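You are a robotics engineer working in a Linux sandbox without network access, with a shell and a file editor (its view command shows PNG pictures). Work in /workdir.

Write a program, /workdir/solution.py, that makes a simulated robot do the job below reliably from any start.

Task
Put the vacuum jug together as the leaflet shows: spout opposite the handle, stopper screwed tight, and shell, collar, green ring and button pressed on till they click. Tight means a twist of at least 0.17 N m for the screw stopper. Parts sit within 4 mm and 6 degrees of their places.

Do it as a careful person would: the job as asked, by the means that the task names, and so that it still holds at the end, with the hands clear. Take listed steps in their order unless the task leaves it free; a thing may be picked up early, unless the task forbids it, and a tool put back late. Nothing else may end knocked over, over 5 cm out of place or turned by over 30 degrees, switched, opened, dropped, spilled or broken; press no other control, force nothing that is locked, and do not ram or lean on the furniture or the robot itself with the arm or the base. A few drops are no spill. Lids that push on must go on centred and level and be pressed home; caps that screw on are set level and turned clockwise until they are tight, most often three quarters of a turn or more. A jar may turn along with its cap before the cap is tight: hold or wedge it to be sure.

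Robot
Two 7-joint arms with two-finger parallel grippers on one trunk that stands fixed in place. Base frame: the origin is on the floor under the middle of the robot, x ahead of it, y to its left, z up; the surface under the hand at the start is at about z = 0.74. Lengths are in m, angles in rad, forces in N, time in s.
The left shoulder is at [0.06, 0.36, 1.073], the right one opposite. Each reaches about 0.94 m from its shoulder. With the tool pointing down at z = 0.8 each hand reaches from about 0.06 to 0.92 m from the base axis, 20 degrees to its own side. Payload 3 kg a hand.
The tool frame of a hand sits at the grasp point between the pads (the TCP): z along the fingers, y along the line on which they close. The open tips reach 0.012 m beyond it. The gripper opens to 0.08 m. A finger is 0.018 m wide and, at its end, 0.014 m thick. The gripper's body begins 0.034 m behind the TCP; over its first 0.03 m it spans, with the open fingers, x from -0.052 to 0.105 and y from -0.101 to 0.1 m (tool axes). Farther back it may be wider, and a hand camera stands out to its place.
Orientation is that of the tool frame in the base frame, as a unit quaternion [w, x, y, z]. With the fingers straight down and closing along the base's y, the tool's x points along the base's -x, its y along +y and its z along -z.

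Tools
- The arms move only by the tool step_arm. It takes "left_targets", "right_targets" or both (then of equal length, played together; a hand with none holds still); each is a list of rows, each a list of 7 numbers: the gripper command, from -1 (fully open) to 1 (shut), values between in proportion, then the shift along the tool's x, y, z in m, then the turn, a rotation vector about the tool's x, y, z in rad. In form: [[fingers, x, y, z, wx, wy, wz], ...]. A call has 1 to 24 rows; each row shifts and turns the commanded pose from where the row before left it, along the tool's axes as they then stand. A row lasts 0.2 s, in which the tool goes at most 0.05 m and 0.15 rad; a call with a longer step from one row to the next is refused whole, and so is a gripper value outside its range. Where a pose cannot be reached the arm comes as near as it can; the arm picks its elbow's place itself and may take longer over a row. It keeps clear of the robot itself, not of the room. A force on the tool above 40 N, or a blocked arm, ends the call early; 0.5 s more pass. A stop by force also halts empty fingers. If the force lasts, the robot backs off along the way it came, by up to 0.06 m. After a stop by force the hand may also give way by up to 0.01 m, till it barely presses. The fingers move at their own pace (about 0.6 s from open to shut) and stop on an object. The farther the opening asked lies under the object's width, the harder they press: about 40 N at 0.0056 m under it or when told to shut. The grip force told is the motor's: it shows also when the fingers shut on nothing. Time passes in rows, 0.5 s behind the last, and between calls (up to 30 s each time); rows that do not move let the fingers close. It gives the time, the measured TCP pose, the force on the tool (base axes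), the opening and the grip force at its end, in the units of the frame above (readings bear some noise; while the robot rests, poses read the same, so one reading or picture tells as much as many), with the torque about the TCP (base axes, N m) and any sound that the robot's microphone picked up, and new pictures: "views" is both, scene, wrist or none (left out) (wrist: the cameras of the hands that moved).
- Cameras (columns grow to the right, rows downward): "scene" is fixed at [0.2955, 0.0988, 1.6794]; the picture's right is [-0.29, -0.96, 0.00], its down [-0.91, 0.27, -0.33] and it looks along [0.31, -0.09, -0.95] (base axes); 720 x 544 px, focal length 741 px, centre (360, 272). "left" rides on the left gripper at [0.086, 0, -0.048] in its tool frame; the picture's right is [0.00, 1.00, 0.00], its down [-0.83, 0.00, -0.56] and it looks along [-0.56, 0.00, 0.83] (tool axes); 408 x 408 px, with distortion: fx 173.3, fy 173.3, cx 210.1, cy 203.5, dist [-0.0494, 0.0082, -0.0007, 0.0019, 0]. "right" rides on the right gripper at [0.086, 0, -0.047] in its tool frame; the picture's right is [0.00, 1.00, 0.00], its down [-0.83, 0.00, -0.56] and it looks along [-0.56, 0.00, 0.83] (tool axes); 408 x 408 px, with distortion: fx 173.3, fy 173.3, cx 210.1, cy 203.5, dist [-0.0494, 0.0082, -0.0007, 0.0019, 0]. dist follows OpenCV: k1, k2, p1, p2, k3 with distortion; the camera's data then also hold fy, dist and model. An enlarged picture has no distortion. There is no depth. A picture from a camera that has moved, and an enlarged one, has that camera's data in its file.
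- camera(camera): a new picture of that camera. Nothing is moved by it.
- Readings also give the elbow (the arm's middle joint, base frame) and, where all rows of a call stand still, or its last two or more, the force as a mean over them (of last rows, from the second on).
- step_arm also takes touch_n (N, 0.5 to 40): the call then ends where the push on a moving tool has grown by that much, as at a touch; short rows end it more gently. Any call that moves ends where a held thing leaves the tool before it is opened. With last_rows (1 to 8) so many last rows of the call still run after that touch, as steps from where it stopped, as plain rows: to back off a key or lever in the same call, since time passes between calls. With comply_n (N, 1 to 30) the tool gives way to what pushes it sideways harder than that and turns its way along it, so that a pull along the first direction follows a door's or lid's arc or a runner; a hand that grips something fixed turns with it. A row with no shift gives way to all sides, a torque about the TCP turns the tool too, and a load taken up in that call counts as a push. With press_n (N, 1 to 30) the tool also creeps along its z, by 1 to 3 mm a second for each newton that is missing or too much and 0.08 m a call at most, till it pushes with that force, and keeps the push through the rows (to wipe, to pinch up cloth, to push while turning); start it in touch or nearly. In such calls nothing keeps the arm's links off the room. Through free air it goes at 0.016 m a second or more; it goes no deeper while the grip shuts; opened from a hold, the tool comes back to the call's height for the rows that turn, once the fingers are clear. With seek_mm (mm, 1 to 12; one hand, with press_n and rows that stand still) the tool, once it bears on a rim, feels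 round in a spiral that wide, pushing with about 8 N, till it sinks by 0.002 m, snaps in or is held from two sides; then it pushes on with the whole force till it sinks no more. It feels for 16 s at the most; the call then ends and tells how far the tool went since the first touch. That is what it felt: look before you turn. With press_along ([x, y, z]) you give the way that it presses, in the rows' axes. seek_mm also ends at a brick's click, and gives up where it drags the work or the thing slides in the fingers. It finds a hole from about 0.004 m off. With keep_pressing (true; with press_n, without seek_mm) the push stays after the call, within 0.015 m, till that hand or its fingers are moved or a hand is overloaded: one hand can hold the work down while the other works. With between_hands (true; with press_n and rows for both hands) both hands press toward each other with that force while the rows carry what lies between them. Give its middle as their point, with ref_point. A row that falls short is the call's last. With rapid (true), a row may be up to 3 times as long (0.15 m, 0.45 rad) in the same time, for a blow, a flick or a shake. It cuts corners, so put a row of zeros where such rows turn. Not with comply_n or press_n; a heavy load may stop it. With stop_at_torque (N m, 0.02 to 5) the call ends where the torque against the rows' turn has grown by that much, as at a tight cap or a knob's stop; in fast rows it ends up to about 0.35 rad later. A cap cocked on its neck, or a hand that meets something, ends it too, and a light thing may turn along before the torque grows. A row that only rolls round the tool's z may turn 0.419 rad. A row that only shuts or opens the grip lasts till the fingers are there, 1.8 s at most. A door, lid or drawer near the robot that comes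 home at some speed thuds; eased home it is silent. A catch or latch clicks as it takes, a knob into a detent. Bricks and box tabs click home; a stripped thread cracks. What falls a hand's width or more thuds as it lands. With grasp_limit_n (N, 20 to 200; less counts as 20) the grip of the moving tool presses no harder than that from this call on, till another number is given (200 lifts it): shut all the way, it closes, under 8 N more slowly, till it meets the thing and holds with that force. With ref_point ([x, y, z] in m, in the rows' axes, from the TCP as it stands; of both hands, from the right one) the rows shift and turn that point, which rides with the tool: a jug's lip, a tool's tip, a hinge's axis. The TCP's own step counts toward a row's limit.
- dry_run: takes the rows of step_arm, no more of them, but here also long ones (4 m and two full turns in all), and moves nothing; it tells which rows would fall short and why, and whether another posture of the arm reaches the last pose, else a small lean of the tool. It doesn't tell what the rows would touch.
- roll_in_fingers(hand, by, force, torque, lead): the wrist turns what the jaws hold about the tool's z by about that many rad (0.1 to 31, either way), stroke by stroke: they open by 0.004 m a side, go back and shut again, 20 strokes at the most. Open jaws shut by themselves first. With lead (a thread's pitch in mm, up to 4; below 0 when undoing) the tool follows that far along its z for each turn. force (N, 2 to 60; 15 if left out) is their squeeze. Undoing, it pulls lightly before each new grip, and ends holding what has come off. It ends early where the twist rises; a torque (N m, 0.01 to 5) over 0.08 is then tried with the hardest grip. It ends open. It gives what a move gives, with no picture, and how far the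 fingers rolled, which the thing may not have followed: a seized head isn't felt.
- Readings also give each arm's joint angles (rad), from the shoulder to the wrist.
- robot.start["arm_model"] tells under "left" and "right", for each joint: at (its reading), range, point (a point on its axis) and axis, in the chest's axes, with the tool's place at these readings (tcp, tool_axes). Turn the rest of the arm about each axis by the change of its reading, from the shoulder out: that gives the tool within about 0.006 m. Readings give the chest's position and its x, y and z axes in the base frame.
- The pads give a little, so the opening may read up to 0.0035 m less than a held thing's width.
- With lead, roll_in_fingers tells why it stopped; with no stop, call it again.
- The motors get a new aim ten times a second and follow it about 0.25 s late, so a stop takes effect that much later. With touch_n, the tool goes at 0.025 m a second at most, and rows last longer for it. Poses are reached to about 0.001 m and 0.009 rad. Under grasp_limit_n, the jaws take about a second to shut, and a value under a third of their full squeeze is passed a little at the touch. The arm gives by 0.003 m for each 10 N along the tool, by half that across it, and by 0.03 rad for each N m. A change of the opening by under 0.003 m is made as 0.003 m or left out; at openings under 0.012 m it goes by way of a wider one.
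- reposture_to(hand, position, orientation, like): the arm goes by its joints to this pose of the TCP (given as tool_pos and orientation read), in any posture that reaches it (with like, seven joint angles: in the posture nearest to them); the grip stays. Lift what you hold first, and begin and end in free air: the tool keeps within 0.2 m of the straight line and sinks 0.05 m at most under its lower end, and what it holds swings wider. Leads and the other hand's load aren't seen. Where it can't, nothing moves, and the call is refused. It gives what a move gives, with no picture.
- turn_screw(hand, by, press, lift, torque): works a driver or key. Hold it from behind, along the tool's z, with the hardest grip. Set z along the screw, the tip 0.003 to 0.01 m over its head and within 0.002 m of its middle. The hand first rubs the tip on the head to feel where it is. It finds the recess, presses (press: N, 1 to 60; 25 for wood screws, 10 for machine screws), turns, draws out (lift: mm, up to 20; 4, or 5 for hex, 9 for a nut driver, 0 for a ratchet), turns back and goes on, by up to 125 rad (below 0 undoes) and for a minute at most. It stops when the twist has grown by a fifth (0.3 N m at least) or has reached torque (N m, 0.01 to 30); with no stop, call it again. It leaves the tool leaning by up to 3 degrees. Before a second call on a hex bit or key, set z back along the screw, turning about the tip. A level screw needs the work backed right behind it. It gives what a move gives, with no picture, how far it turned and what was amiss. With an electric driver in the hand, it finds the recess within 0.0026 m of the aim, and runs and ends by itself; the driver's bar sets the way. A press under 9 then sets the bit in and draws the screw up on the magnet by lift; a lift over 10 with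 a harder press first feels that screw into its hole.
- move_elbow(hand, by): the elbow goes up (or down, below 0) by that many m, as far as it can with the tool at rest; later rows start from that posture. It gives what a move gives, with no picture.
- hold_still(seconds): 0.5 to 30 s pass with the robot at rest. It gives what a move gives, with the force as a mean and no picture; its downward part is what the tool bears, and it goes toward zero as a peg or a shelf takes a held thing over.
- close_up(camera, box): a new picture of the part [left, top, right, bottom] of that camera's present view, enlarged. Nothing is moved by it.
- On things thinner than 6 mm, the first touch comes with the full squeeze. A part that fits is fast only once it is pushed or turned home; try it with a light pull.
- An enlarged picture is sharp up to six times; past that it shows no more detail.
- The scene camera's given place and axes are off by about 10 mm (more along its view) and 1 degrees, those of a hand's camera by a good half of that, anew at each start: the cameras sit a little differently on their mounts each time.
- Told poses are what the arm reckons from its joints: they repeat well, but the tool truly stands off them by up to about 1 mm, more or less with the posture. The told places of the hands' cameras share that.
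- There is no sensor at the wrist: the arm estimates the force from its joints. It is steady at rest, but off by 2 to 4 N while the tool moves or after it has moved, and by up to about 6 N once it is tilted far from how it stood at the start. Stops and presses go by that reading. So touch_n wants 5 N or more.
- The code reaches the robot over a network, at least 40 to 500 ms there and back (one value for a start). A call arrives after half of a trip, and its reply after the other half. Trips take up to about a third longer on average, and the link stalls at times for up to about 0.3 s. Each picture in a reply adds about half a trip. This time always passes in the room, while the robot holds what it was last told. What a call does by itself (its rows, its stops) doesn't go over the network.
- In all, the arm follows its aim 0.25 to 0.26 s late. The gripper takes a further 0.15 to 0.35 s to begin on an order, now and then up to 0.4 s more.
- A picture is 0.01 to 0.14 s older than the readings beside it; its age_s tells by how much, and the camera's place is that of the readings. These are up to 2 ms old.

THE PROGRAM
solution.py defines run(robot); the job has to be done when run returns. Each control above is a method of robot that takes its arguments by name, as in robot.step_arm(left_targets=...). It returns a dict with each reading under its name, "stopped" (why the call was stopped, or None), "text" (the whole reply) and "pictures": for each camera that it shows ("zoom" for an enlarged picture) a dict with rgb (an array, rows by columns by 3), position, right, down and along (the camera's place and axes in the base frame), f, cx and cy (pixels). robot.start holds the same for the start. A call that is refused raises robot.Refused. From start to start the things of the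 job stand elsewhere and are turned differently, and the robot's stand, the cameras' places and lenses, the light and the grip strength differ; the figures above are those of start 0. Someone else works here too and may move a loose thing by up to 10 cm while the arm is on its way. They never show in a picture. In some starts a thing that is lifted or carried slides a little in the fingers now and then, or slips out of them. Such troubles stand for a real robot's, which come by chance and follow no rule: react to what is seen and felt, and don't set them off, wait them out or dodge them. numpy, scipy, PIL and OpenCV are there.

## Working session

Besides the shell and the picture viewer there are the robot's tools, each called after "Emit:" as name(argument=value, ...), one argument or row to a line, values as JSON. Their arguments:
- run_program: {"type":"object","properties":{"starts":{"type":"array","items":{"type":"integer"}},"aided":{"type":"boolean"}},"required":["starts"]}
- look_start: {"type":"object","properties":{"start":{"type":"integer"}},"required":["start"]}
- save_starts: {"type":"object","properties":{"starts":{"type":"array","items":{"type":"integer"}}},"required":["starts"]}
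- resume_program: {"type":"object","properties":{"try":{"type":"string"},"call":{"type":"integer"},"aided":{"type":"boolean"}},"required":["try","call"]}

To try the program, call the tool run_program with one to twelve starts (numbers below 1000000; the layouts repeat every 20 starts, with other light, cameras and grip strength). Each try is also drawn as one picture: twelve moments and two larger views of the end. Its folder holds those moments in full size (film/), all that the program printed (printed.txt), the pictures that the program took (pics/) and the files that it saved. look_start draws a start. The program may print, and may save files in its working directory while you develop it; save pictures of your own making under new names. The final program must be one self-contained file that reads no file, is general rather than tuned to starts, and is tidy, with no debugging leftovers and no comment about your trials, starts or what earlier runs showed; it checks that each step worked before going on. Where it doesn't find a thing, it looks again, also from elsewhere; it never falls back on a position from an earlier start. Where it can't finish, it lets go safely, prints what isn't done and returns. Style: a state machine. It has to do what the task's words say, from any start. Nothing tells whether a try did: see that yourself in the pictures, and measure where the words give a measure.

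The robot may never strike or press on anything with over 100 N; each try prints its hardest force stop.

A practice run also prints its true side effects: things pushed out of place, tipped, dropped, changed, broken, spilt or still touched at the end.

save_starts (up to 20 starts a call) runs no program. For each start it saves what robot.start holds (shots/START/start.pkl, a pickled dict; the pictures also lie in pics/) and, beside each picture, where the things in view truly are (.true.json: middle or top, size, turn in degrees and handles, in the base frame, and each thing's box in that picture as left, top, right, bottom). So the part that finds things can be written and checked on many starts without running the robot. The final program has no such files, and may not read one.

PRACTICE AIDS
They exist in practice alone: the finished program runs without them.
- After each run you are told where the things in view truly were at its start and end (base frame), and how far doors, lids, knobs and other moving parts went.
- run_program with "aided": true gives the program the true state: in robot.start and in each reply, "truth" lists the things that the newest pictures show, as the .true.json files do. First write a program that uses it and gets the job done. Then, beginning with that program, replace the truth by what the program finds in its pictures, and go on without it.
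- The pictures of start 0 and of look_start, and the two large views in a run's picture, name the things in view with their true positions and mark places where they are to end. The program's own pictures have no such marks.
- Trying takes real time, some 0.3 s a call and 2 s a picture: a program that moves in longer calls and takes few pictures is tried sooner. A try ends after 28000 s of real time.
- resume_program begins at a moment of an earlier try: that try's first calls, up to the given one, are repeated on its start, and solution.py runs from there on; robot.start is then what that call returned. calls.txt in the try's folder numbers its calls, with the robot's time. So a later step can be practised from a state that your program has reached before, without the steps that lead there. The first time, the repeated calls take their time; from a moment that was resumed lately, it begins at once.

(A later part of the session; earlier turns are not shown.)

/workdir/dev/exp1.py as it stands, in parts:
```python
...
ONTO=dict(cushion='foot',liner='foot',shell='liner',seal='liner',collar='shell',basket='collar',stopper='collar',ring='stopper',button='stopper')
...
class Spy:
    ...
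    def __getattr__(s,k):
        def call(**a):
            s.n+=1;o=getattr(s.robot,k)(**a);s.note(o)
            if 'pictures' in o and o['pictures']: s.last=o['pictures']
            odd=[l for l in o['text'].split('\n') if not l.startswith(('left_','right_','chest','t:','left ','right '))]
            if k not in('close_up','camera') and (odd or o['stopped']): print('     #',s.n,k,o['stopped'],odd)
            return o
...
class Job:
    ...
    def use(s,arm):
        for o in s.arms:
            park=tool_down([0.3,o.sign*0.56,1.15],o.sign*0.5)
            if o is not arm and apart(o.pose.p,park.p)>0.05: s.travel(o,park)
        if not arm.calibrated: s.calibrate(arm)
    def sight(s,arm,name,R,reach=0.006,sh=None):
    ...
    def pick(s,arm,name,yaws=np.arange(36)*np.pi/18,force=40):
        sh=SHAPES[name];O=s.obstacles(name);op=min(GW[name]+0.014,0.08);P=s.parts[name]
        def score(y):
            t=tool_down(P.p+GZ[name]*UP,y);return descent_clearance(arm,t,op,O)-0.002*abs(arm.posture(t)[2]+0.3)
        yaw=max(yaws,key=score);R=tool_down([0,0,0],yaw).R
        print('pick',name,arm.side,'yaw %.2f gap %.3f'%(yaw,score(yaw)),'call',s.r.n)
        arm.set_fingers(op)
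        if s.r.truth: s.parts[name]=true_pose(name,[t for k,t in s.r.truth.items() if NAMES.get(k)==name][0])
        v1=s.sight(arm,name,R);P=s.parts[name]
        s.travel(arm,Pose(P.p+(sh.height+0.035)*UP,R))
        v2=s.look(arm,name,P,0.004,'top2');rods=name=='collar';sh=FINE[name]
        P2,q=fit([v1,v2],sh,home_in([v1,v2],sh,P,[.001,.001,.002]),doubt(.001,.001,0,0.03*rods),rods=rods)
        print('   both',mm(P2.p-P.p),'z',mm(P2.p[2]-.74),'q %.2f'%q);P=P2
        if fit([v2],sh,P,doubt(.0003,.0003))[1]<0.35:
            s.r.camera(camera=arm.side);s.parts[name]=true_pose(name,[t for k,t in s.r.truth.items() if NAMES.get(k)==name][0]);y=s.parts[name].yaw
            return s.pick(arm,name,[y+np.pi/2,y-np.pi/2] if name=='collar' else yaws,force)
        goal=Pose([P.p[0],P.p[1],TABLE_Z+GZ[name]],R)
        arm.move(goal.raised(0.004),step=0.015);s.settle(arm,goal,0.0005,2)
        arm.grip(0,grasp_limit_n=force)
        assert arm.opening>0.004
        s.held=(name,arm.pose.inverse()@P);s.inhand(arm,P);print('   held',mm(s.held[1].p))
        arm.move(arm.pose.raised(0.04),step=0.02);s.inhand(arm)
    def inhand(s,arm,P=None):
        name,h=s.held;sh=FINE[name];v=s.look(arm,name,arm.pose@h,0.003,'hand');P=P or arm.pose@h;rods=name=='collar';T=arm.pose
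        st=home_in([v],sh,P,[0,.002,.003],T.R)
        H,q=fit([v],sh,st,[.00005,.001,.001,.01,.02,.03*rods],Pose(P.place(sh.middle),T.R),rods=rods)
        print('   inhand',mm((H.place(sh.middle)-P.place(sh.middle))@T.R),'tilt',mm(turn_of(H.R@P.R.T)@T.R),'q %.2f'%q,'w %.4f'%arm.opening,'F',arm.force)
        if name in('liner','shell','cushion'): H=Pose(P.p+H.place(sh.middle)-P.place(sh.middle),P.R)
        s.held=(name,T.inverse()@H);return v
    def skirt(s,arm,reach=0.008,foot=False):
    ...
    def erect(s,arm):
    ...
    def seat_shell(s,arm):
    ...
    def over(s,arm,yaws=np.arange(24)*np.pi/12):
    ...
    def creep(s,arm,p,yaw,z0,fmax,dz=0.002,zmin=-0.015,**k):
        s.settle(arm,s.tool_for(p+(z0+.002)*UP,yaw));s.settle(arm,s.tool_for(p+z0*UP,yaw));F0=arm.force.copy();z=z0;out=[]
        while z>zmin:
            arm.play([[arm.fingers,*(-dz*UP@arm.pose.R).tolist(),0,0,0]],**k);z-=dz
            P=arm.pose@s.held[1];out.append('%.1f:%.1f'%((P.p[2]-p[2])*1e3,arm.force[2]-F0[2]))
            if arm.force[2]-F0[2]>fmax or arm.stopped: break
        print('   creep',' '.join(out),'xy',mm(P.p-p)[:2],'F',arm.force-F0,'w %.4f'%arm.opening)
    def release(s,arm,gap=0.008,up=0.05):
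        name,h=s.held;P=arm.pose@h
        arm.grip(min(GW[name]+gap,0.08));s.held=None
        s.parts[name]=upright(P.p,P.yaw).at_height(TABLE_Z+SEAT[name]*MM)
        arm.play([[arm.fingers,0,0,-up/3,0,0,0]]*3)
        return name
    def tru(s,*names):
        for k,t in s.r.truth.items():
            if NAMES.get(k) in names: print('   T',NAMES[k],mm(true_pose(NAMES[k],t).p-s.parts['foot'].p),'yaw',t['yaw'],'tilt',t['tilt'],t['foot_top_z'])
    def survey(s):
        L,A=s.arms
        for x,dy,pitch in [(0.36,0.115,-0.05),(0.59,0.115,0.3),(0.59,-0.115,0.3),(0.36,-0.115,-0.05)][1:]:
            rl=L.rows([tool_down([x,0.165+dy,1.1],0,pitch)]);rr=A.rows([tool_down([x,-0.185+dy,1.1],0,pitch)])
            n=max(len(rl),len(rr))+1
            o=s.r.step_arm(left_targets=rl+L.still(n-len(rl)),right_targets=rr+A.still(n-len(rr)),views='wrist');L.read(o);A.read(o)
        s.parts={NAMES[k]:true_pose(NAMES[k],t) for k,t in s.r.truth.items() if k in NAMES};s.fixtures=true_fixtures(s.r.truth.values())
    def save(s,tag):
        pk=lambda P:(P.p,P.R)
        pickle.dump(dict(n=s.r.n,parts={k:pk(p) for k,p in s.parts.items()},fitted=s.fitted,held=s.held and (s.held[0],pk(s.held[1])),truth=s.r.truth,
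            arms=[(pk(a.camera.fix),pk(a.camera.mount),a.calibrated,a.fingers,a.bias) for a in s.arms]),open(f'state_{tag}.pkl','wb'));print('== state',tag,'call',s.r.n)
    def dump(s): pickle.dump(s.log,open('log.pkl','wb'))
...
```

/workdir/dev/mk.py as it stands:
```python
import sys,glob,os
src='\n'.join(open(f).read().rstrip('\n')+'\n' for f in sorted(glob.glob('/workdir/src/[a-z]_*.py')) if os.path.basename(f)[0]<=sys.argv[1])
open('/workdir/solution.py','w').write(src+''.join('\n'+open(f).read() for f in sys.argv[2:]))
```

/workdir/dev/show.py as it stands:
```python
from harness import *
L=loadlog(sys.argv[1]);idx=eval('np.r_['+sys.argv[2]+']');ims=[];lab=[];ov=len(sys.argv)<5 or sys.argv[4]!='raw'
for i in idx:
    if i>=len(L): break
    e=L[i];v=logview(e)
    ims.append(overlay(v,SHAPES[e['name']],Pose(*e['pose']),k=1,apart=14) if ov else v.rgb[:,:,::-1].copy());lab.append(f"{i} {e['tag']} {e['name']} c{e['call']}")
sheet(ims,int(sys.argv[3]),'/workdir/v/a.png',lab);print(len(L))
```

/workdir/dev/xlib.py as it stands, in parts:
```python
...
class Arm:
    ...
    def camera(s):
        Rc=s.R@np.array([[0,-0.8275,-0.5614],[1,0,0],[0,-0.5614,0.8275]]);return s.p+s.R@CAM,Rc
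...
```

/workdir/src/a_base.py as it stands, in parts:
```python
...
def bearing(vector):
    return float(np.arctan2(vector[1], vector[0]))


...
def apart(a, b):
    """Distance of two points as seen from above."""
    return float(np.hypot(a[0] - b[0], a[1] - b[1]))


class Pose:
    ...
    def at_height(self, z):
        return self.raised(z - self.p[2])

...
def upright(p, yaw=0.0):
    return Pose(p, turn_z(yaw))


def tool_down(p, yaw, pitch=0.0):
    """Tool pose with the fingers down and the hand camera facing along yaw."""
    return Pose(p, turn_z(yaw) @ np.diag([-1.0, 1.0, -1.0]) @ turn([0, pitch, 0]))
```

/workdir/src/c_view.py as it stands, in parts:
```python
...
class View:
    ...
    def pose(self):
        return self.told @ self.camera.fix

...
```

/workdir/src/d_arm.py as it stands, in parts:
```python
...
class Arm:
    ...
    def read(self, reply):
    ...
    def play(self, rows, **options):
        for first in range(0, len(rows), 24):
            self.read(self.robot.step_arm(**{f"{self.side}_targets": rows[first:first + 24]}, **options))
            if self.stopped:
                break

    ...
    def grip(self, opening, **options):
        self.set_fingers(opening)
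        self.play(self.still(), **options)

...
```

```bash
cd /workdir; grep -v "None \['stops so far" runs/015_start5/printed.txt | cut -c1-330 | head -40; cd dev; python3 show.py 015_start5 0:16 4
```

```text
pick collar left yaw -1.55 gap -0.001 call 189
   top collar [-0.43 -0.37 -0.57] q 0.63 h 0.084
   both [ 0.    0.06 -1.01] z -1.01 q 0.23
pick collar left yaw 4.66 gap 0.023 call 194
   top collar [-0.9  -0.71 -0.65] q 0.62 h 0.084
   both [-0.47  0.08 -0.36] z -0.36 q 0.51
     # 200 step_arm stopped in row 2 (left hand): the force on the tool passed its limit at 40 N (the readings are from after the stop); the commanded pose is now the measured one ['stops so far: 1, the hardest at 40 N', 'stopped in row 2 (left hand): the force on the tool passed its limit at 40 N (the readings are from after th
   inhand [ 0.01 -1.9   1.82] tilt [-1.51 -1.95  4.51] q 0.13 w 0.0772 F [-0.3 -2.  24.7]
   held [ 2.19 -4.61 49.97]
   inhand [ 0.02 -0.66 -0.57] tilt [-0.18 -2.48 23.11] q 0.17 w 0.0102 F [-0.3 -2.2 -0.1]
   top seal [-0.64 -2.02 -0.02] q 0.30 h 0.084
   hover seal [-0.52  0.95 -1.82] z 177.18 q 0.37 yaw -3.81
   inhand [-0.02 -1.92  1.86] tilt [ 2.57 -5.64 -8.69] q 0.17 w 0.0099 F [-1.5 -0.9  1. ]
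   creep 21.7:-0.5 20.4:-1.2 19.0:1.0 18.1:3.8 17.2:8.1 16.5:9.5 15.8:14.9 15.6:16.2 15.6:19.8 15.1:26.8 14.6:28.0 14.5:30.7 xy [ 1.77 -2.61] F [-6.1 -0.5 30.7] w 0.0099
   inhand [-0.03  0.38  2.81] tilt [ 1.57 -2.53 35.71] q 0.18 w 0.0099 F [-6.6 -1.6 31.5]
   T shell [ 2.69 -0.92 16.  ] yaw 55.0 tilt 0 [0.756, 0.924]
   T collar [ 12.49  12.44 184.  ] yaw 59.0 tilt 0 [0.924, 0.972]
   top collar [ 0.74  3.44 -0.09] q 0.26 h 0.085
   T shell [ 2.69  0.08 16.  ] yaw 55.0 tilt 0 [0.756, 0.924]
   T collar [ 16.19  16.62 155.  ] yaw 57.0 tilt 28 [0.895, 0.975]
== state collar call 236
pick basket left yaw 5.06 gap 0.030 call 236
   top basket [-0.8  -0.14  0.03] q 0.95 h 0.083
   both [ 0.01  0.03 -0.17] z -0.17 q 0.82
   inhand [-0.02  0.15 -0.2 ] tilt [ 0.28 -3.21  0.  ] q 0.80 w 0.0071 F [-0.8 -1.7  0.1]
   held [ 0.37 -0.33 84.32]
   inhand [-0.05 -0.   -0.16] tilt [  0.07 -10.16  -0.  ] q 0.87 w 0.0071 F [-1.3 -2.3 -0.9]
   top collar [ 0.5  -0.35 -0.07] q 0.24 h 0.084
   hover collar [ 0.75  0.05 -1.66] z 169.34 q 0.19 yaw 5.50
   inhand [0.   0.04 0.19] tilt [-0.53 11.44 -0.  ] q 0.82 w 0.0071 F [-0.2 -2.2 -0.3]
     # 254 step_arm stopped in row 2 (left hand): the force on the tool passed its limit at 40 N (the readings are from after the stop); the commanded pose is now the measured one ['stops so far: 2, the hardest at 40 N', 'stopped in row 2 (left hand): the force on the tool passed its limit at 40 N (the readings are from after th
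     # 255 step_arm None ['heard: thud', 'stops so far: 2, the hardest at 40 N']
   creep 56.3:0.7 53.0:0.8 50.5:-0.3 47.5:-0.3 43.9:0.8 41.3:1.0 38.2:1.0 35.3:1.2 32.0:0.7 29.0:0.9 26.0:2.1 23.1:2.1 19.9:0.8 17.5:1.5 14.3:0.8 10.9:1.1 8.6:1.8 5.3:1.5 2.5:0.5 -0.6:0.1 -3.6:0.7 -7.0:1.4 -9.9:1.0 -12.8:0.7 xy [-0.1   0.07] F [-1.1  0.4  0.7] w 0.0075
   T basket [  3.64   2.01 139.  ] yaw -120.0 tilt 3 [0.879, 0.965]
   top collar [-1.83 -2.57  0.  ] q 0.23 h 0.084
   T basket [  3.64   2.01 135.  ] yaw -120.0 tilt 0 [0.875, 0.958]
   T collar [131.55 123.47  -1.  ] yaw 153.0 tilt 179 [0.739, 0.787]
== state basket call 288
pick stopper left yaw 5.06 gap 0.030 call 288
   top stopper [-0.25 -0.37 -0.59] q 0.82 h 0.145
27
```

View /workdir/v/a.png

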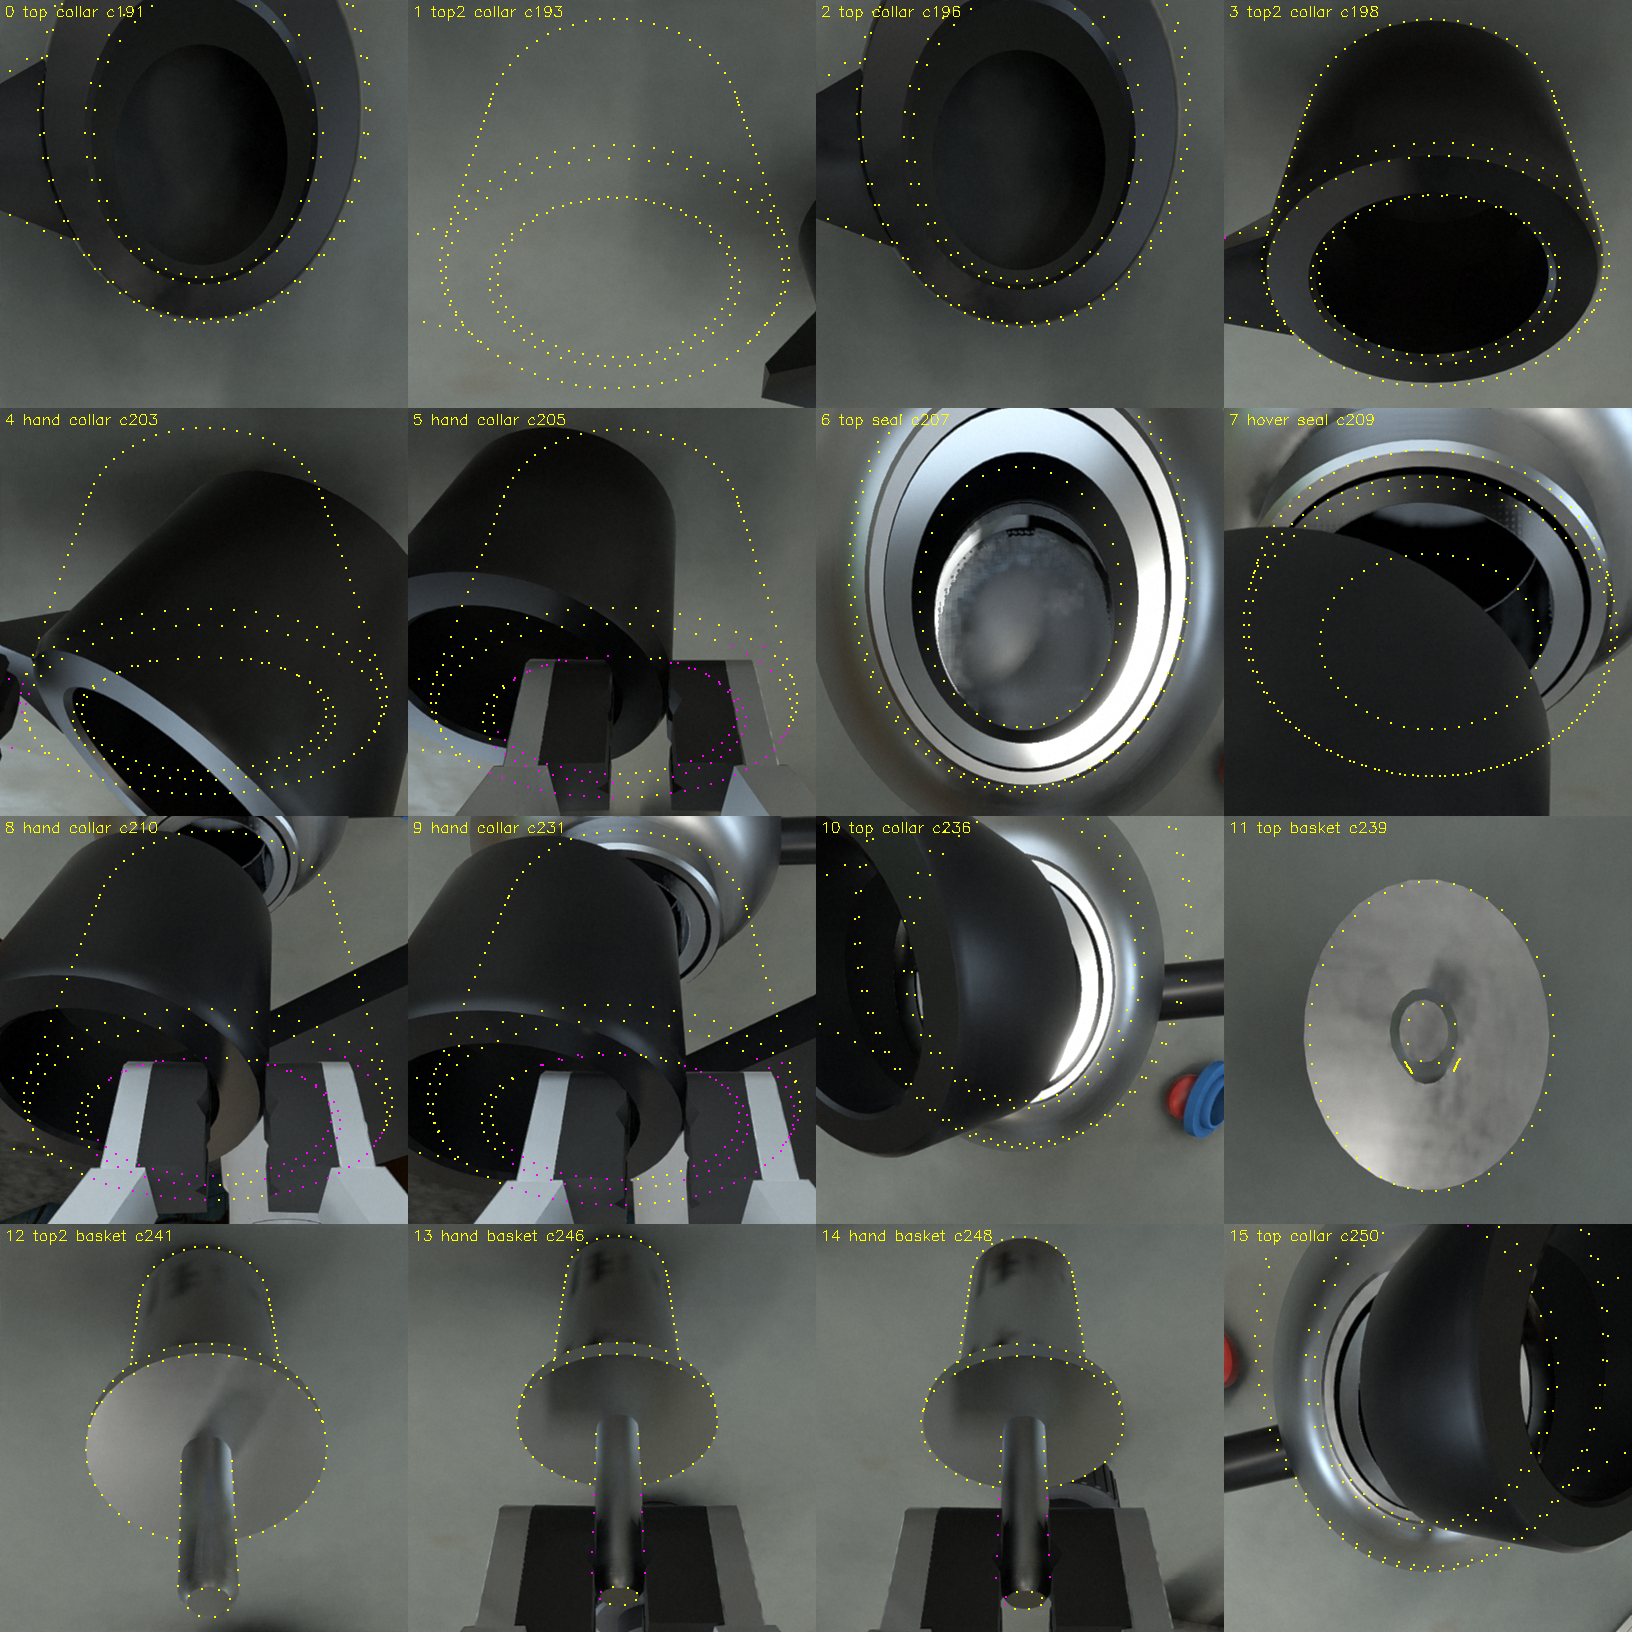

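```bash
cd /workdir; sed -n '144,153p;183,192p' runs/015_start5/calls.txt; echo; sed -n '144,153p;183,192p' runs/013_start5/calls.txt; ls runs/015_start5/film runs/015_start5/pics | head -50
```

```text
144 168.8 s step_arm
145 169.5 s step_arm
146 170.3 s step_arm
147 170.3 s close_up
148 171.4 s hold_still
149 172.2 s step_arm
150 174.2 s step_arm
151 175.4 s step_arm
152 177.4 s step_arm
153 177.5 s close_up
183 206.4 s step_arm
184 207.1 s step_arm
185 208.8 s step_arm
186 209.9 s step_arm
187 211.7 s step_arm
188 210.9 s close_up
189 212.0 s hold_still
190 215.8 s step_arm
191 215.9 s close_up
192 218.4 s step_arm

144 168.8 s step_arm
145 169.5 s step_arm
146 170.3 s step_arm
147 170.3 s close_up
148 171.4 s hold_still
149 172.2 s step_arm
150 174.2 s step_arm
151 175.4 s step_arm
152 177.4 s step_arm
153 177.5 s close_up
183 206.4 s step_arm
184 207.1 s step_arm
185 208.8 s step_arm
186 209.9 s step_arm
187 211.7 s step_arm
188 211.8 s close_up
189 215.3 s step_arm
190 215.3 s close_up
191 217.7 s step_arm
192 217.8 s close_up
runs/015_start5/film:
00_211s.png
01_223s.png
02_239s.png
03_239s.png
04_252s.png
05_272s.png
06_287s.png
07_303s.png
08_321s.png
09_321s.png
10_339s.png
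11_354s.png

runs/015_start5/pics:
220_zoom.json
220_zoom.png
223_zoom.json
223_zoom.png
225_zoom.json
225_zoom.png
226_left.json
226_left.png
228_zoom.json
228_zoom.png
231_zoom.json
231_zoom.png
236_zoom.json
236_zoom.png
238_zoom.json
238_zoom.png
241_zoom.json
241_zoom.png
243_zoom.json
243_zoom.png
244_zoom.json
244_zoom.png
266_zoom.json
266_zoom.png
271_zoom.json
271_zoom.png
275_zoom.json
275_zoom.png
277_zoom.json
277_zoom.png
282_zoom.json
282_zoom.png
284_zoom.json
284_zoom.png
286_zoom.json
```

View /workdir/runs/015_start5/film.png

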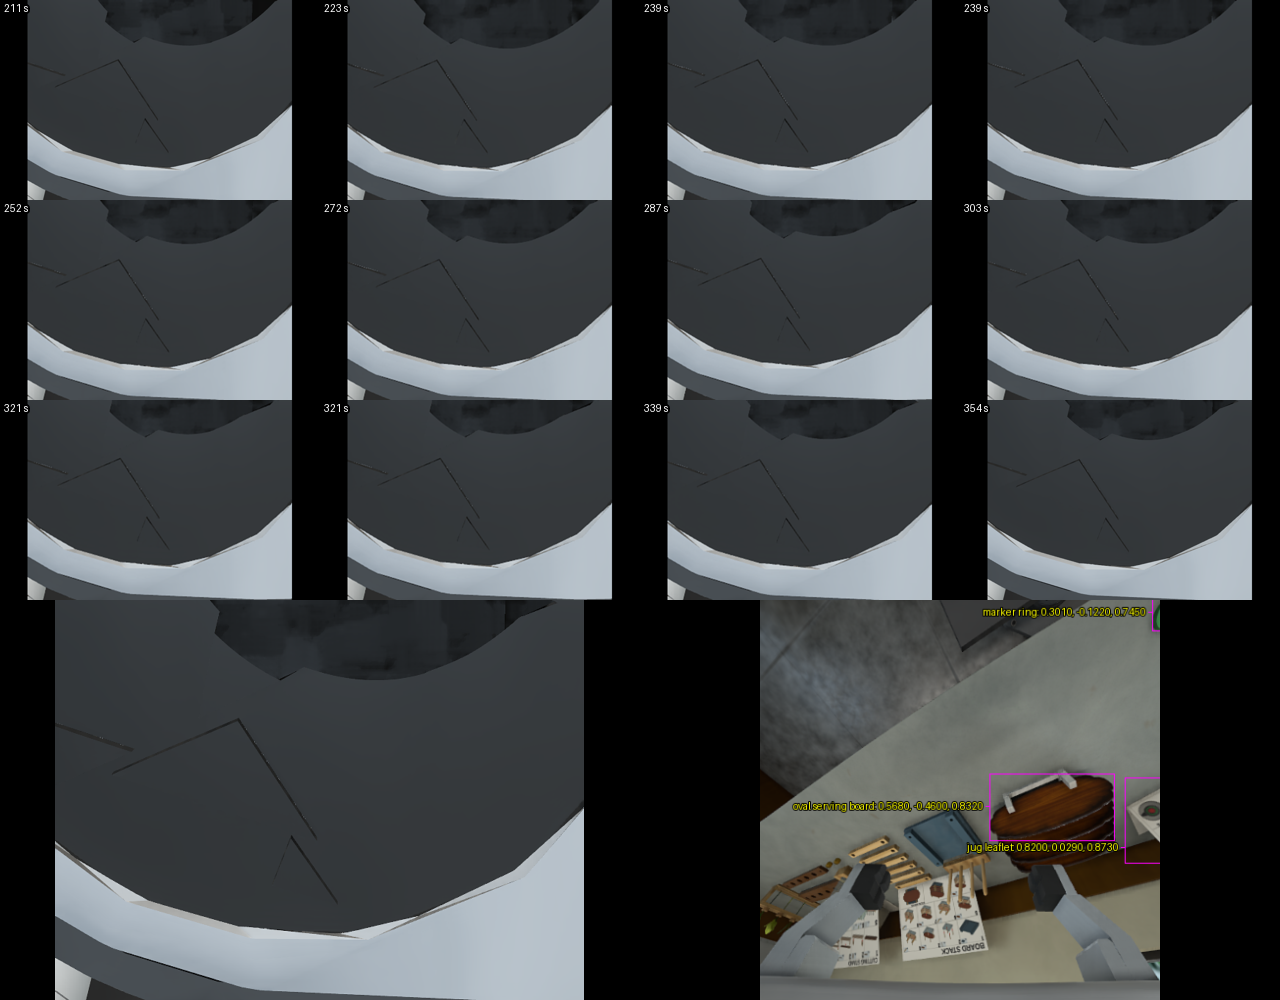

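```bash
cd /workdir; python3 - <<'E'
s=open('dev/exp1.py').read()
s=s.replace("odd=[l for l in o['text'].split('\\n') if not l.startswith(('left_','right_','chest','t:','left ','right '))]","odd=[l[:200] for l in o['text'].split('\\n') if not l.startswith(('left_','right_','chest','t:','left ','right ','stops so far'))]")
s=s.replace("print('     #',s.n,k,o['stopped'],odd)","print('     #',s.n,k,odd,[x for x in o if not x.startswith(('left_','right_','chest')) and x not in('t','text','stopped','truth','pictures')])")
s=s.replace("        arm.grip(0,grasp_limit_n=force)\n","        arm.grip(0.043 if name=='seal' else 0,grasp_limit_n=force)\n")
s=s.replace("[y+np.pi/2,y-np.pi/2] if name=='collar'","[y,y+np.pi] if name=='collar'")
s=s.replace("    def survey(s):",'''    def arm_for(s,name):
        a=min(s.arms,key=lambda a:apart(a.shoulder,s.parts[name].p));s.use(a);return a
    def survey(s):''')
open('dev/exp1.py','w').write(s)
E
cat > dev/r1.py <<'E'
def screw(J,L):
    m0=L.moment.copy();out=[];y0=bearing(L.pose.R[:,1]);z0=L.pose.p[2];tot=0
    for i in range(16):
        L.play([[1,0,0,0.0002,0,0,0.3]]);tot+=0.3
        out.append('%.1f:z%.1f m%.3f F%.1f'%(tot,(L.pose.p[2]-z0)*1e3,L.moment[2]-m0[2],L.force[2]))
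        if i%4==3: J.r.camera(camera=L.side);J.tru('stopper','collar','shell')
        if abs(L.moment[2]-m0[2])>0.35 or L.stopped: break
    print(' | '.join(out))
def run(robot):
    J=Job(Spy(robot))
    try:
        J.survey();L,A=J.arms;J.use(A);J.use(L)
        arm=J.arm_for('cushion');J.pick(arm,'cushion',force=20);p,yaw=J.over(arm);J.creep(arm,p,yaw,0.008,3,dz=0.0015);J.fitted.append(J.release(arm,0.006))
        J.use(L);J.pick(L,'liner');p,yaw=J.over(L);J.creep(L,p,yaw,0.004,3,dz=0.0015);J.fitted.append(J.release(L))
        J.erect(L)
        y=J.parts['shell'].yaw;J.pick(L,'shell',[y+np.pi/2,y-np.pi/2],200);J.skirt(L);J.seat_shell(L)
        L.play([[1,0,0,-0.008,0,0,0]]);J.fitted.append(J.release(L));J.parts['shell']=upright(J.parts['foot'].at_height(.756).p,J.parts['shell'].yaw);J.save('shell')
        L=J.arm_for('seal');J.pick(L,'seal',force=20);p,yaw=J.over(L);J.creep(L,p,yaw,0.008,4,dz=0.0015);J.fitted.append(J.release(L));J.sight(L,'seal',tool_down([0,0,0],yaw).R);J.tru('seal');J.save('seal')
        L=J.arm_for('collar');y=J.parts['collar'].yaw;J.pick(L,'collar',[y+d for d in (-.4,0,.4,np.pi-.4,np.pi,np.pi+.4)],200);C=L.pose@J.held[1]
        ONTO['collar']='seal'
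        yaw=bearing(-L.pose.R[:,0])+J.parts['shell'].yaw-C.yaw
        p,yaw=J.over(L,[yaw]);J.creep(L,p,yaw,0.024,30,dz=0.002,zmin=-0.025);J.inhand(L);J.tru('collar','shell');L.play([[1,0,0,-0.008,0,0,0]]);J.fitted.append(J.release(L))
        J.sight(L,'collar',tool_down([0,0,0],yaw).R);J.tru('collar','shell');J.save('collar')
        L=J.arm_for('basket');J.pick(L,'basket',force=20);p,yaw=J.over(L);J.creep(L,p,yaw,0.08,3,dz=0.004,zmin=-0.01);J.tru('basket');J.fitted.append(J.release(L))
        J.sight(L,'collar',tool_down([0,0,0],yaw).R);J.tru('basket','collar');J.save('basket')
        L=J.arm_for('stopper');J.pick(L,'stopper',force=200);p,yaw=J.over(L,[bearing(J.parts['foot'].p-L.shoulder)+(1.8 if L.sign>0 else 3.3)]);J.creep(L,p,yaw,0.025,6,dz=0.002,zmin=-0.01);J.inhand(L);J.tru('stopper','collar');J.save('stopper')
        screw(J,L);J.save('screwed')
    finally: J.dump()
E
python3 dev/mk.py e dev/exp1.py dev/r1.py; python3 -c "import solution"
```

```text
(no output)
```

Emit:
run_program(
  starts=[1,7],
  aided=true,
)

```text
start 1: the program did not end by itself; ended at 1597 s after 1195 calls; force stops 0; side effects: none; picture: runs/016_start1/film.png
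truly, at the start (base frame, m): jug foot middle [0.324, -0.055, 0.757], turned 61.0 degrees; liner cushion middle [0.53, 0.083, 0.748], turned 151.0 degrees; mirrored flask liner middle [0.599, 0.24, 0.822], turned -15.0 degrees; neck seal middle [0.575, -0.079, 0.747], turned 168.0 degrees; tea leaf basket middle [0.416, -0.197, 0.781], turned 159.0 degrees; steel jug shell middle [0.371, 0.163, 0.781], turned 72.0 degrees; spout collar middle [0.472, -0.087, 0.763], turned -145.0 degrees; screw stopper middle [0.304, -0.266, 0.762], turned 76.0 degrees; marker ring middle [0.452, 0.013, 0.745], turned 79.0 degrees; pouring button middle [0.569, -0.283, 0.751], turned 155.0 degrees; oval serving board middle [0.568, -0.51, 0.832], turned -90.0 degrees; jug leaflet middle [0.794, -0.012, 0.873], turned -89.0 degrees; oval serving board middle [0.626, -0.51, 0.832], turned -90.0 degrees; oval serving board middle [0.684, -0.51, 0.832], turned -90.0 degrees; oval serving board middle [0.742, -0.51, 0.832], turned -90.0 degrees; board holder middle [0.654, -0.51, 0.777], turned -90.0 degrees
truly, at the end (base frame, m): jug foot middle [0.324, -0.055, 0.757], turned 61.0 degrees; mirrored flask liner middle [0.324, -0.055, 0.843], turned -61.0 degrees; neck seal middle [0.575, -0.079, 0.747], turned 168.0 degrees; tea leaf basket middle [0.416, -0.197, 0.781], turned 159.0 degrees; steel jug shell middle [0.252, 0.214, 0.781], turned -47.0 degrees; spout collar middle [0.472, -0.087, 0.763], turned -145.0 degrees; screw stopper middle [0.304, -0.266, 0.762], turned 76.0 degrees; marker ring middle [0.452, 0.013, 0.745], turned 79.0 degrees; pouring button middle [0.569, -0.283, 0.751], turned 155.0 degrees; oval serving board middle [0.568, -0.51, 0.832], turned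 -90.0 degrees
0.31 -2.07] z 50.43 q 0.12
pick shell left yaw -1.57 gap -1.002 call 1106
   top shell [-6.22  1.43  0.01] q 0.13 h 0.093
   both [-1.36  1.31  0.96] z 53.46 q 0.12
pick shell left yaw -1.57 gap -1.002 call 1111
   top shell [-4.5   2.76  0.02] q 0.14 h 0.093
   both [-0.82  0.62  2.04] z 54.54 q 0.11
pick shell left yaw -1.57 gap -1.002 call 1116
   top shell [-4.17  5.55  0.03] q 0.21 h 0.092
   both [-0.36 -0.78  2.06] z 54.56 q 0.07
pick shell left yaw -1.57 gap -1.002 call 1121
   top shell [-3.74  2.5  -0.02] q 0.17 h 0.093
   both [-0.74 -1.3   1.96] z 54.46 q 0.12
pick shell left yaw -1.57 gap -1.002 call 1126
   top shell [-6.12  2.22  0.01] q 0.13 h 0.093
   both [-0.24  0.27 -2.52] z 49.98 q 0.12
pick shell left yaw -1.57 gap -1.002 call 1131
   top shell [ 1.07  6.48 -0.03] q 0.19 h 0.093
   both [ 1.03 -1.15  0.7 ] z 53.2 q 0.15
pick shell left yaw -1.57 gap -1.002 call 1136
   top shell [-3.86  2.41 -0.  ] q 0.20 h 0.092
   both [-0.55 -0.49 -0.98] z 51.52 q 0.12
pick shell left yaw -1.57 gap -1.002 call 1141
   top shell [1.61 4.58 0.  ] q 0.19 h 0.093
   both [-1.26  0.   -2.16] z 50.34 q 0.09
pick shell left yaw -1.57 gap -1.002 call 1146
   top shell [-5.2  4.1 -0. ] q 0.10 h 0.092
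   both [ 1.39  0.61 -1.19] z 51.31 q 0.11
pick shell left yaw -1.57 gap -1.002 call 1151
   top shell [-5.32  3.41  0.02] q 0.14 h 0.093
   both [ 1.21 -0.97  1.92] z 54.42 q 0.08
pick shell left yaw -1.57 gap -1.002 call 1156
   top shell [-5.81 -2.13 -0.  ] q 0.17 h 0.092
   both [-0.23 -0.48 -0.76] z 51.74 q 0.11
pick shell left yaw -1.57 gap -1.002 call 1161
   top shell [-5.95  2.5   0.01] q 0.17 h 0.093
   both [-0.55  0.33 -1.79] z 50.71 q 0.12
pick shell left yaw -1.57 gap -1.002 call 1166
   top shell [-4.38  3.54  0.01] q 0.18 h 0.093
   both [-0.65  1.19  0.37] z 52.87 q 0.10
pick shell left yaw -1.57 gap -1.002 call 1171
   top shell [-6.27  0.99 -0.  ] q 0.15 h 0.093
   both [-0.99 -1.28  0.64] z 53.14 q 0.11
pick shell left yaw -1.57 gap -1.002 call 1176
   top shell [-4.08  3.62  0.  ] q 0.12 h 0.093
   both [-1.18  0.42 -0.7 ] z 51.8 q 0.11
pick shell left yaw -1.57 gap -1.002 call 1181
   top shell [-6.03  0.86  0.  ] q 0.14 h 0.092
   both [-0.22  0.04  0.12] z 52.62 q 0.11
pick shell left yaw -1.57 gap -1.002 call 1186
   top shell [0.75 4.84 0.03] q 0.14 h 0.093
   both [-1.29 -0.5  -0.89] z 51.61 q 0.10
pick shell left yaw -1.57 gap -1.002 call 1191
   top shell [-1.81  3.62  0.02] q 0.14 h 0.092
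   both [-0.82 -0.77 -1.66] z 50.84 q 0.11

start 7: the program crashed; ended at 162 s after 101 calls; force stops 0; side effects: none; picture: runs/016_start7/film.png
truly, at the start (base frame, m): jug foot middle [0.544, -0.08, 0.757], turned -92.0 degrees; liner cushion middle [0.665, -0.046, 0.748], turned 47.0 degrees; mirrored flask liner middle [0.697, 0.121, 0.822], turned 76.0 degrees; neck seal middle [0.634, -0.286, 0.747], turned 93.0 degrees; tea leaf basket middle [0.727, -0.159, 0.781], turned 58.0 degrees; steel jug shell middle [0.487, 0.096, 0.781], turned -174.0 degrees; spout collar middle [0.415, -0.068, 0.763], turned -164.0 degrees; screw stopper middle [0.427, -0.264, 0.762], turned -179.0 degrees; marker ring middle [0.526, -0.419, 0.745], turned -52.0 degrees; pouring button middle [0.346, -0.233, 0.751], turned 55.0 degrees; oval serving board middle [0.668, -0.61, 0.832], turned -90.0 degrees; oval serving board middle [0.726, -0.61, 0.832], turned -90.0 degrees; oval serving board middle [0.784, -0.61, 0.832], turned -90.0 degrees
truly, at the end (base frame, m): jug foot middle [0.544, -0.08, 0.757], turned -92.0 degrees; liner cushion middle [0.543, -0.081, 0.753], turned 102.0 degrees; mirrored flask liner middle [0.543, -0.08, 0.843], turned 55.0 degrees; neck seal middle [0.634, -0.286, 0.747], turned 93.0 degrees; tea leaf basket middle [0.727, -0.159, 0.781], turned 58.0 degrees; steel jug shell middle [0.487, 0.096, 0.781], turned -174.0 degrees; spout collar middle [0.415, -0.068, 0.763], turned -164.0 degrees; screw stopper middle [0.427, -0.264, 0.762], turned -179.0 degrees; marker ring middle [0.526, -0.419, 0.745], turned -52.0 degrees; pouring button middle [0.346, -0.233, 0.751], turned 55.0 degrees; jug leaflet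 middle [0.891, -0.134, 0.873], turned -86.0 degrees
  8.98] [0.07 0.13 0.03 0.18 0.27 0.36 0.18] [0.87 0.8  0.92 0.88 0.86 0.86 0.95]
   foot vs truth [-0.89  1.66  0.  ] mount [ 85.97   0.03 -48.33] [ 86.4    0.57 -48.4 ]
   travel err [2.87 1.18 0.2 ] None
pick cushion right yaw 1.40 gap 0.018 call 37
   top cushion [ 1.33 -0.68 -0.32] q 0.98 h 0.174
   both [-0.01  0.   -0.35] z -0.35 q 0.67
   inhand [-0.01  0.53 -0.13] tilt [ 8.11 -3.53  0.  ] q 0.54 w 0.0406 F [-0.3 -0.8  0.1]
   held [ 0.14  0.42 19.48]
   inhand [-0.01 -1.01 -0.01] tilt [-0.33 -2.76 -0.  ] q 0.47 w 0.0406 F [-1.6 -2.1 -0.2]
   top foot [ 0.5  -1.93 -0.44] q 0.85 h 0.154
   hover foot [-0.06 -0.03 -0.41] z -0.41 q 0.76 yaw 2.36
   inhand [-0.    0.06 -0.03] tilt [-0.56 -4.81  0.  ] q 0.60 w 0.0406 F [-1.8 -1.7 -1.7]
   creep 6.4:0.1 4.6:-1.2 3.3:-0.6 1.9:-0.3 0.1:-0.4 -0.6:2.1 -0.7:5.0 xy [-0.38  0.29] F [0.7 1.9 5. ] w 0.0406
pick liner left yaw 5.59 gap 0.030 call 71
   travel err [-11.56  12.57 195.32] None
   top liner [ 0.3   0.64 -0.04] q 0.89 h 0.286
   both [-0.24 -0.24  0.72] z 0.72 q 0.77
   inhand [-0.04  0.15  0.2 ] tilt [-0.13 -1.65  0.  ] q 0.98 w 0.0438 F [ 1.3 -0.4  1. ]
   held [  1.08  -0.36 155.76]
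   inhand [-0.03  0.01  0.01] tilt [-0.34 -1.6   0.  ] q 0.99 w 0.0438 F [ 1.2 -0.2 -2.7]
   top foot [-0.24  1.43 -0.13] q 0.85 h 0.211
   hover foot [ 0.04  0.02 -0.07] z -0.07 q 0.77 yaw 5.24
   inhand [-0.03  0.01  0.03] tilt [-0.83  0.46  0.  ] q 0.95 w 0.0438 F [ 1.1  0.4 -2.7]
   creep 2.1:-0.8 0.9:-0.9 0.4:2.6 0.2:5.3 xy [-0.28  0.26] F [-0.9 -0.2  5.3] w 0.0438
erect 0.8 1 5.759586531581287 [0.03 0.03 1.47] call 101
Traceback (most recent call last):
  File "solution.py", line 904, in run
    J.erect(L)
    ~~~~~~~^^^
  File "solution.py", line 802, in erect
    s.travel(arm,s.vantage(arm,S.place([0,0,.13])+.0525*UP,R,0,0.14));v=s.look(arm,'shell',S,0.01,'lying',sh)
    ~~~~~~~~^^^^^^^^^^^^^^^^^^^^^^^^^^^^^^^^^^^^^^^^^^^^^^^^^^^^^^^^^
  File "solution.py", line 709, in travel
    arm.move(*route(arm,goal,op,s.obstacles(),s.load()))
              ~~~~~^^^^^^^^^^^^^^^^^^^^^^^^^^^^^^^^^^^^
  File "solution.py", line 637, in route
    for height in np.arange(max(start.p[2], goal.p[2]), 1.32, 0.03):
                                            ^^^^^^
AttributeError: 'NoneType' object has no attribute 'p'
```

```bash
cd /workdir; tail -3 runs/016_start1/calls.txt; ls runs/016_start1 | head; grep -n -A14 "^erect" runs/016_start1/printed.txt | cut -c1-220; head -8 runs/016_start7/printed.txt | cut -c1-200; du -sh runs; df -h /workdir | tail -1
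```

```text
1193 1590.3 s close_up
1194 1596.0 s step_arm
1195 1596.5 s close_up
calls.txt
film
film.png
pics
printed.txt
solution.py
25:erect 0.8 1 0.0 [0.03 0.03 1.16] call 94
26-   lying [-0.87 -1.5  -0.04] [ 0.    0.   -9.06] q 0.52
27-   lying2 [-0.5   0.27  0.07] [-0.    0.    2.29] q 0.59
28-   at [ 0.34 -0.18  0.49] [ 0.9 -1.4  1.8]
29-   w 0.0515 [ 0.9 -1.5  1.8]
30-   pivot [0.68 0.2  0.42] [ -30.92 -259.91  -11.95] q 0.72 w 0.0511 [ 0.3 -0.7 -1.9]
31-   T shell [-26.86 255.1   52.5 ] yaw 80.0 tilt 75 [0.695, 0.904]
32-   pivot [1.32 0.98 0.51] [  4.56 386.89  -3.96] q 0.22 w 0.0507 [-1.7 -0.8 -1.2]
33-   T shell [ 29.58 193.95  11.  ] yaw -3.0 tilt 42 [0.751, 0.993]
34-   joints [0.829, -0.26, -0.51, 2.747, 0.529, 0.805, -2.145] -2.13
35-   down [-0.19 -0.21 -6.17] [-0.5 -2.  -0.1]
36-   T shell [  4.29 310.71  52.5 ] yaw -47.0 tilt 90 [0.697, 0.864]
37-pick shell left yaw -1.57 gap 0.028 call 111
38-   top shell [-6.2   2.16 -0.  ] q 0.12 h 0.092
39-   both [1.05 0.62 1.68] z 54.18 q 0.08
cal right [ 3.89  6.13 12.22] [0.28 0.26 0.07 0.38 0.14 0.17 0.32] [0.87 0.73 0.92 0.87 0.85 0.84 0.91]
   foot vs truth [ 0.51 -0.58  0.  ] mount [ 85.7   -0.16 -46.13] [ 85.5  -0.7 -45.8]
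cal left [ 0.9  -3.16  8.98] [0.07 0.13 0.03 0.18 0.27 0.36 0.18] [0.87 0.8  0.92 0.88 0.86 0.86 0.95]
   foot vs truth [-0.89  1.66  0.  ] mount [ 85.97   0.03 -48.33] [ 86.4    0.57 -48.4 ]
   travel err [2.87 1.18 0.2 ] None
pick cushion right yaw 1.40 gap 0.018 call 37
   top cushion [ 1.33 -0.68 -0.32] q 0.98 h 0.174
   both [-0.01  0.   -0.35] z -0.35 q 0.67
591M	runs
/dev/vda        252G  2.0G   80G   3% /
```

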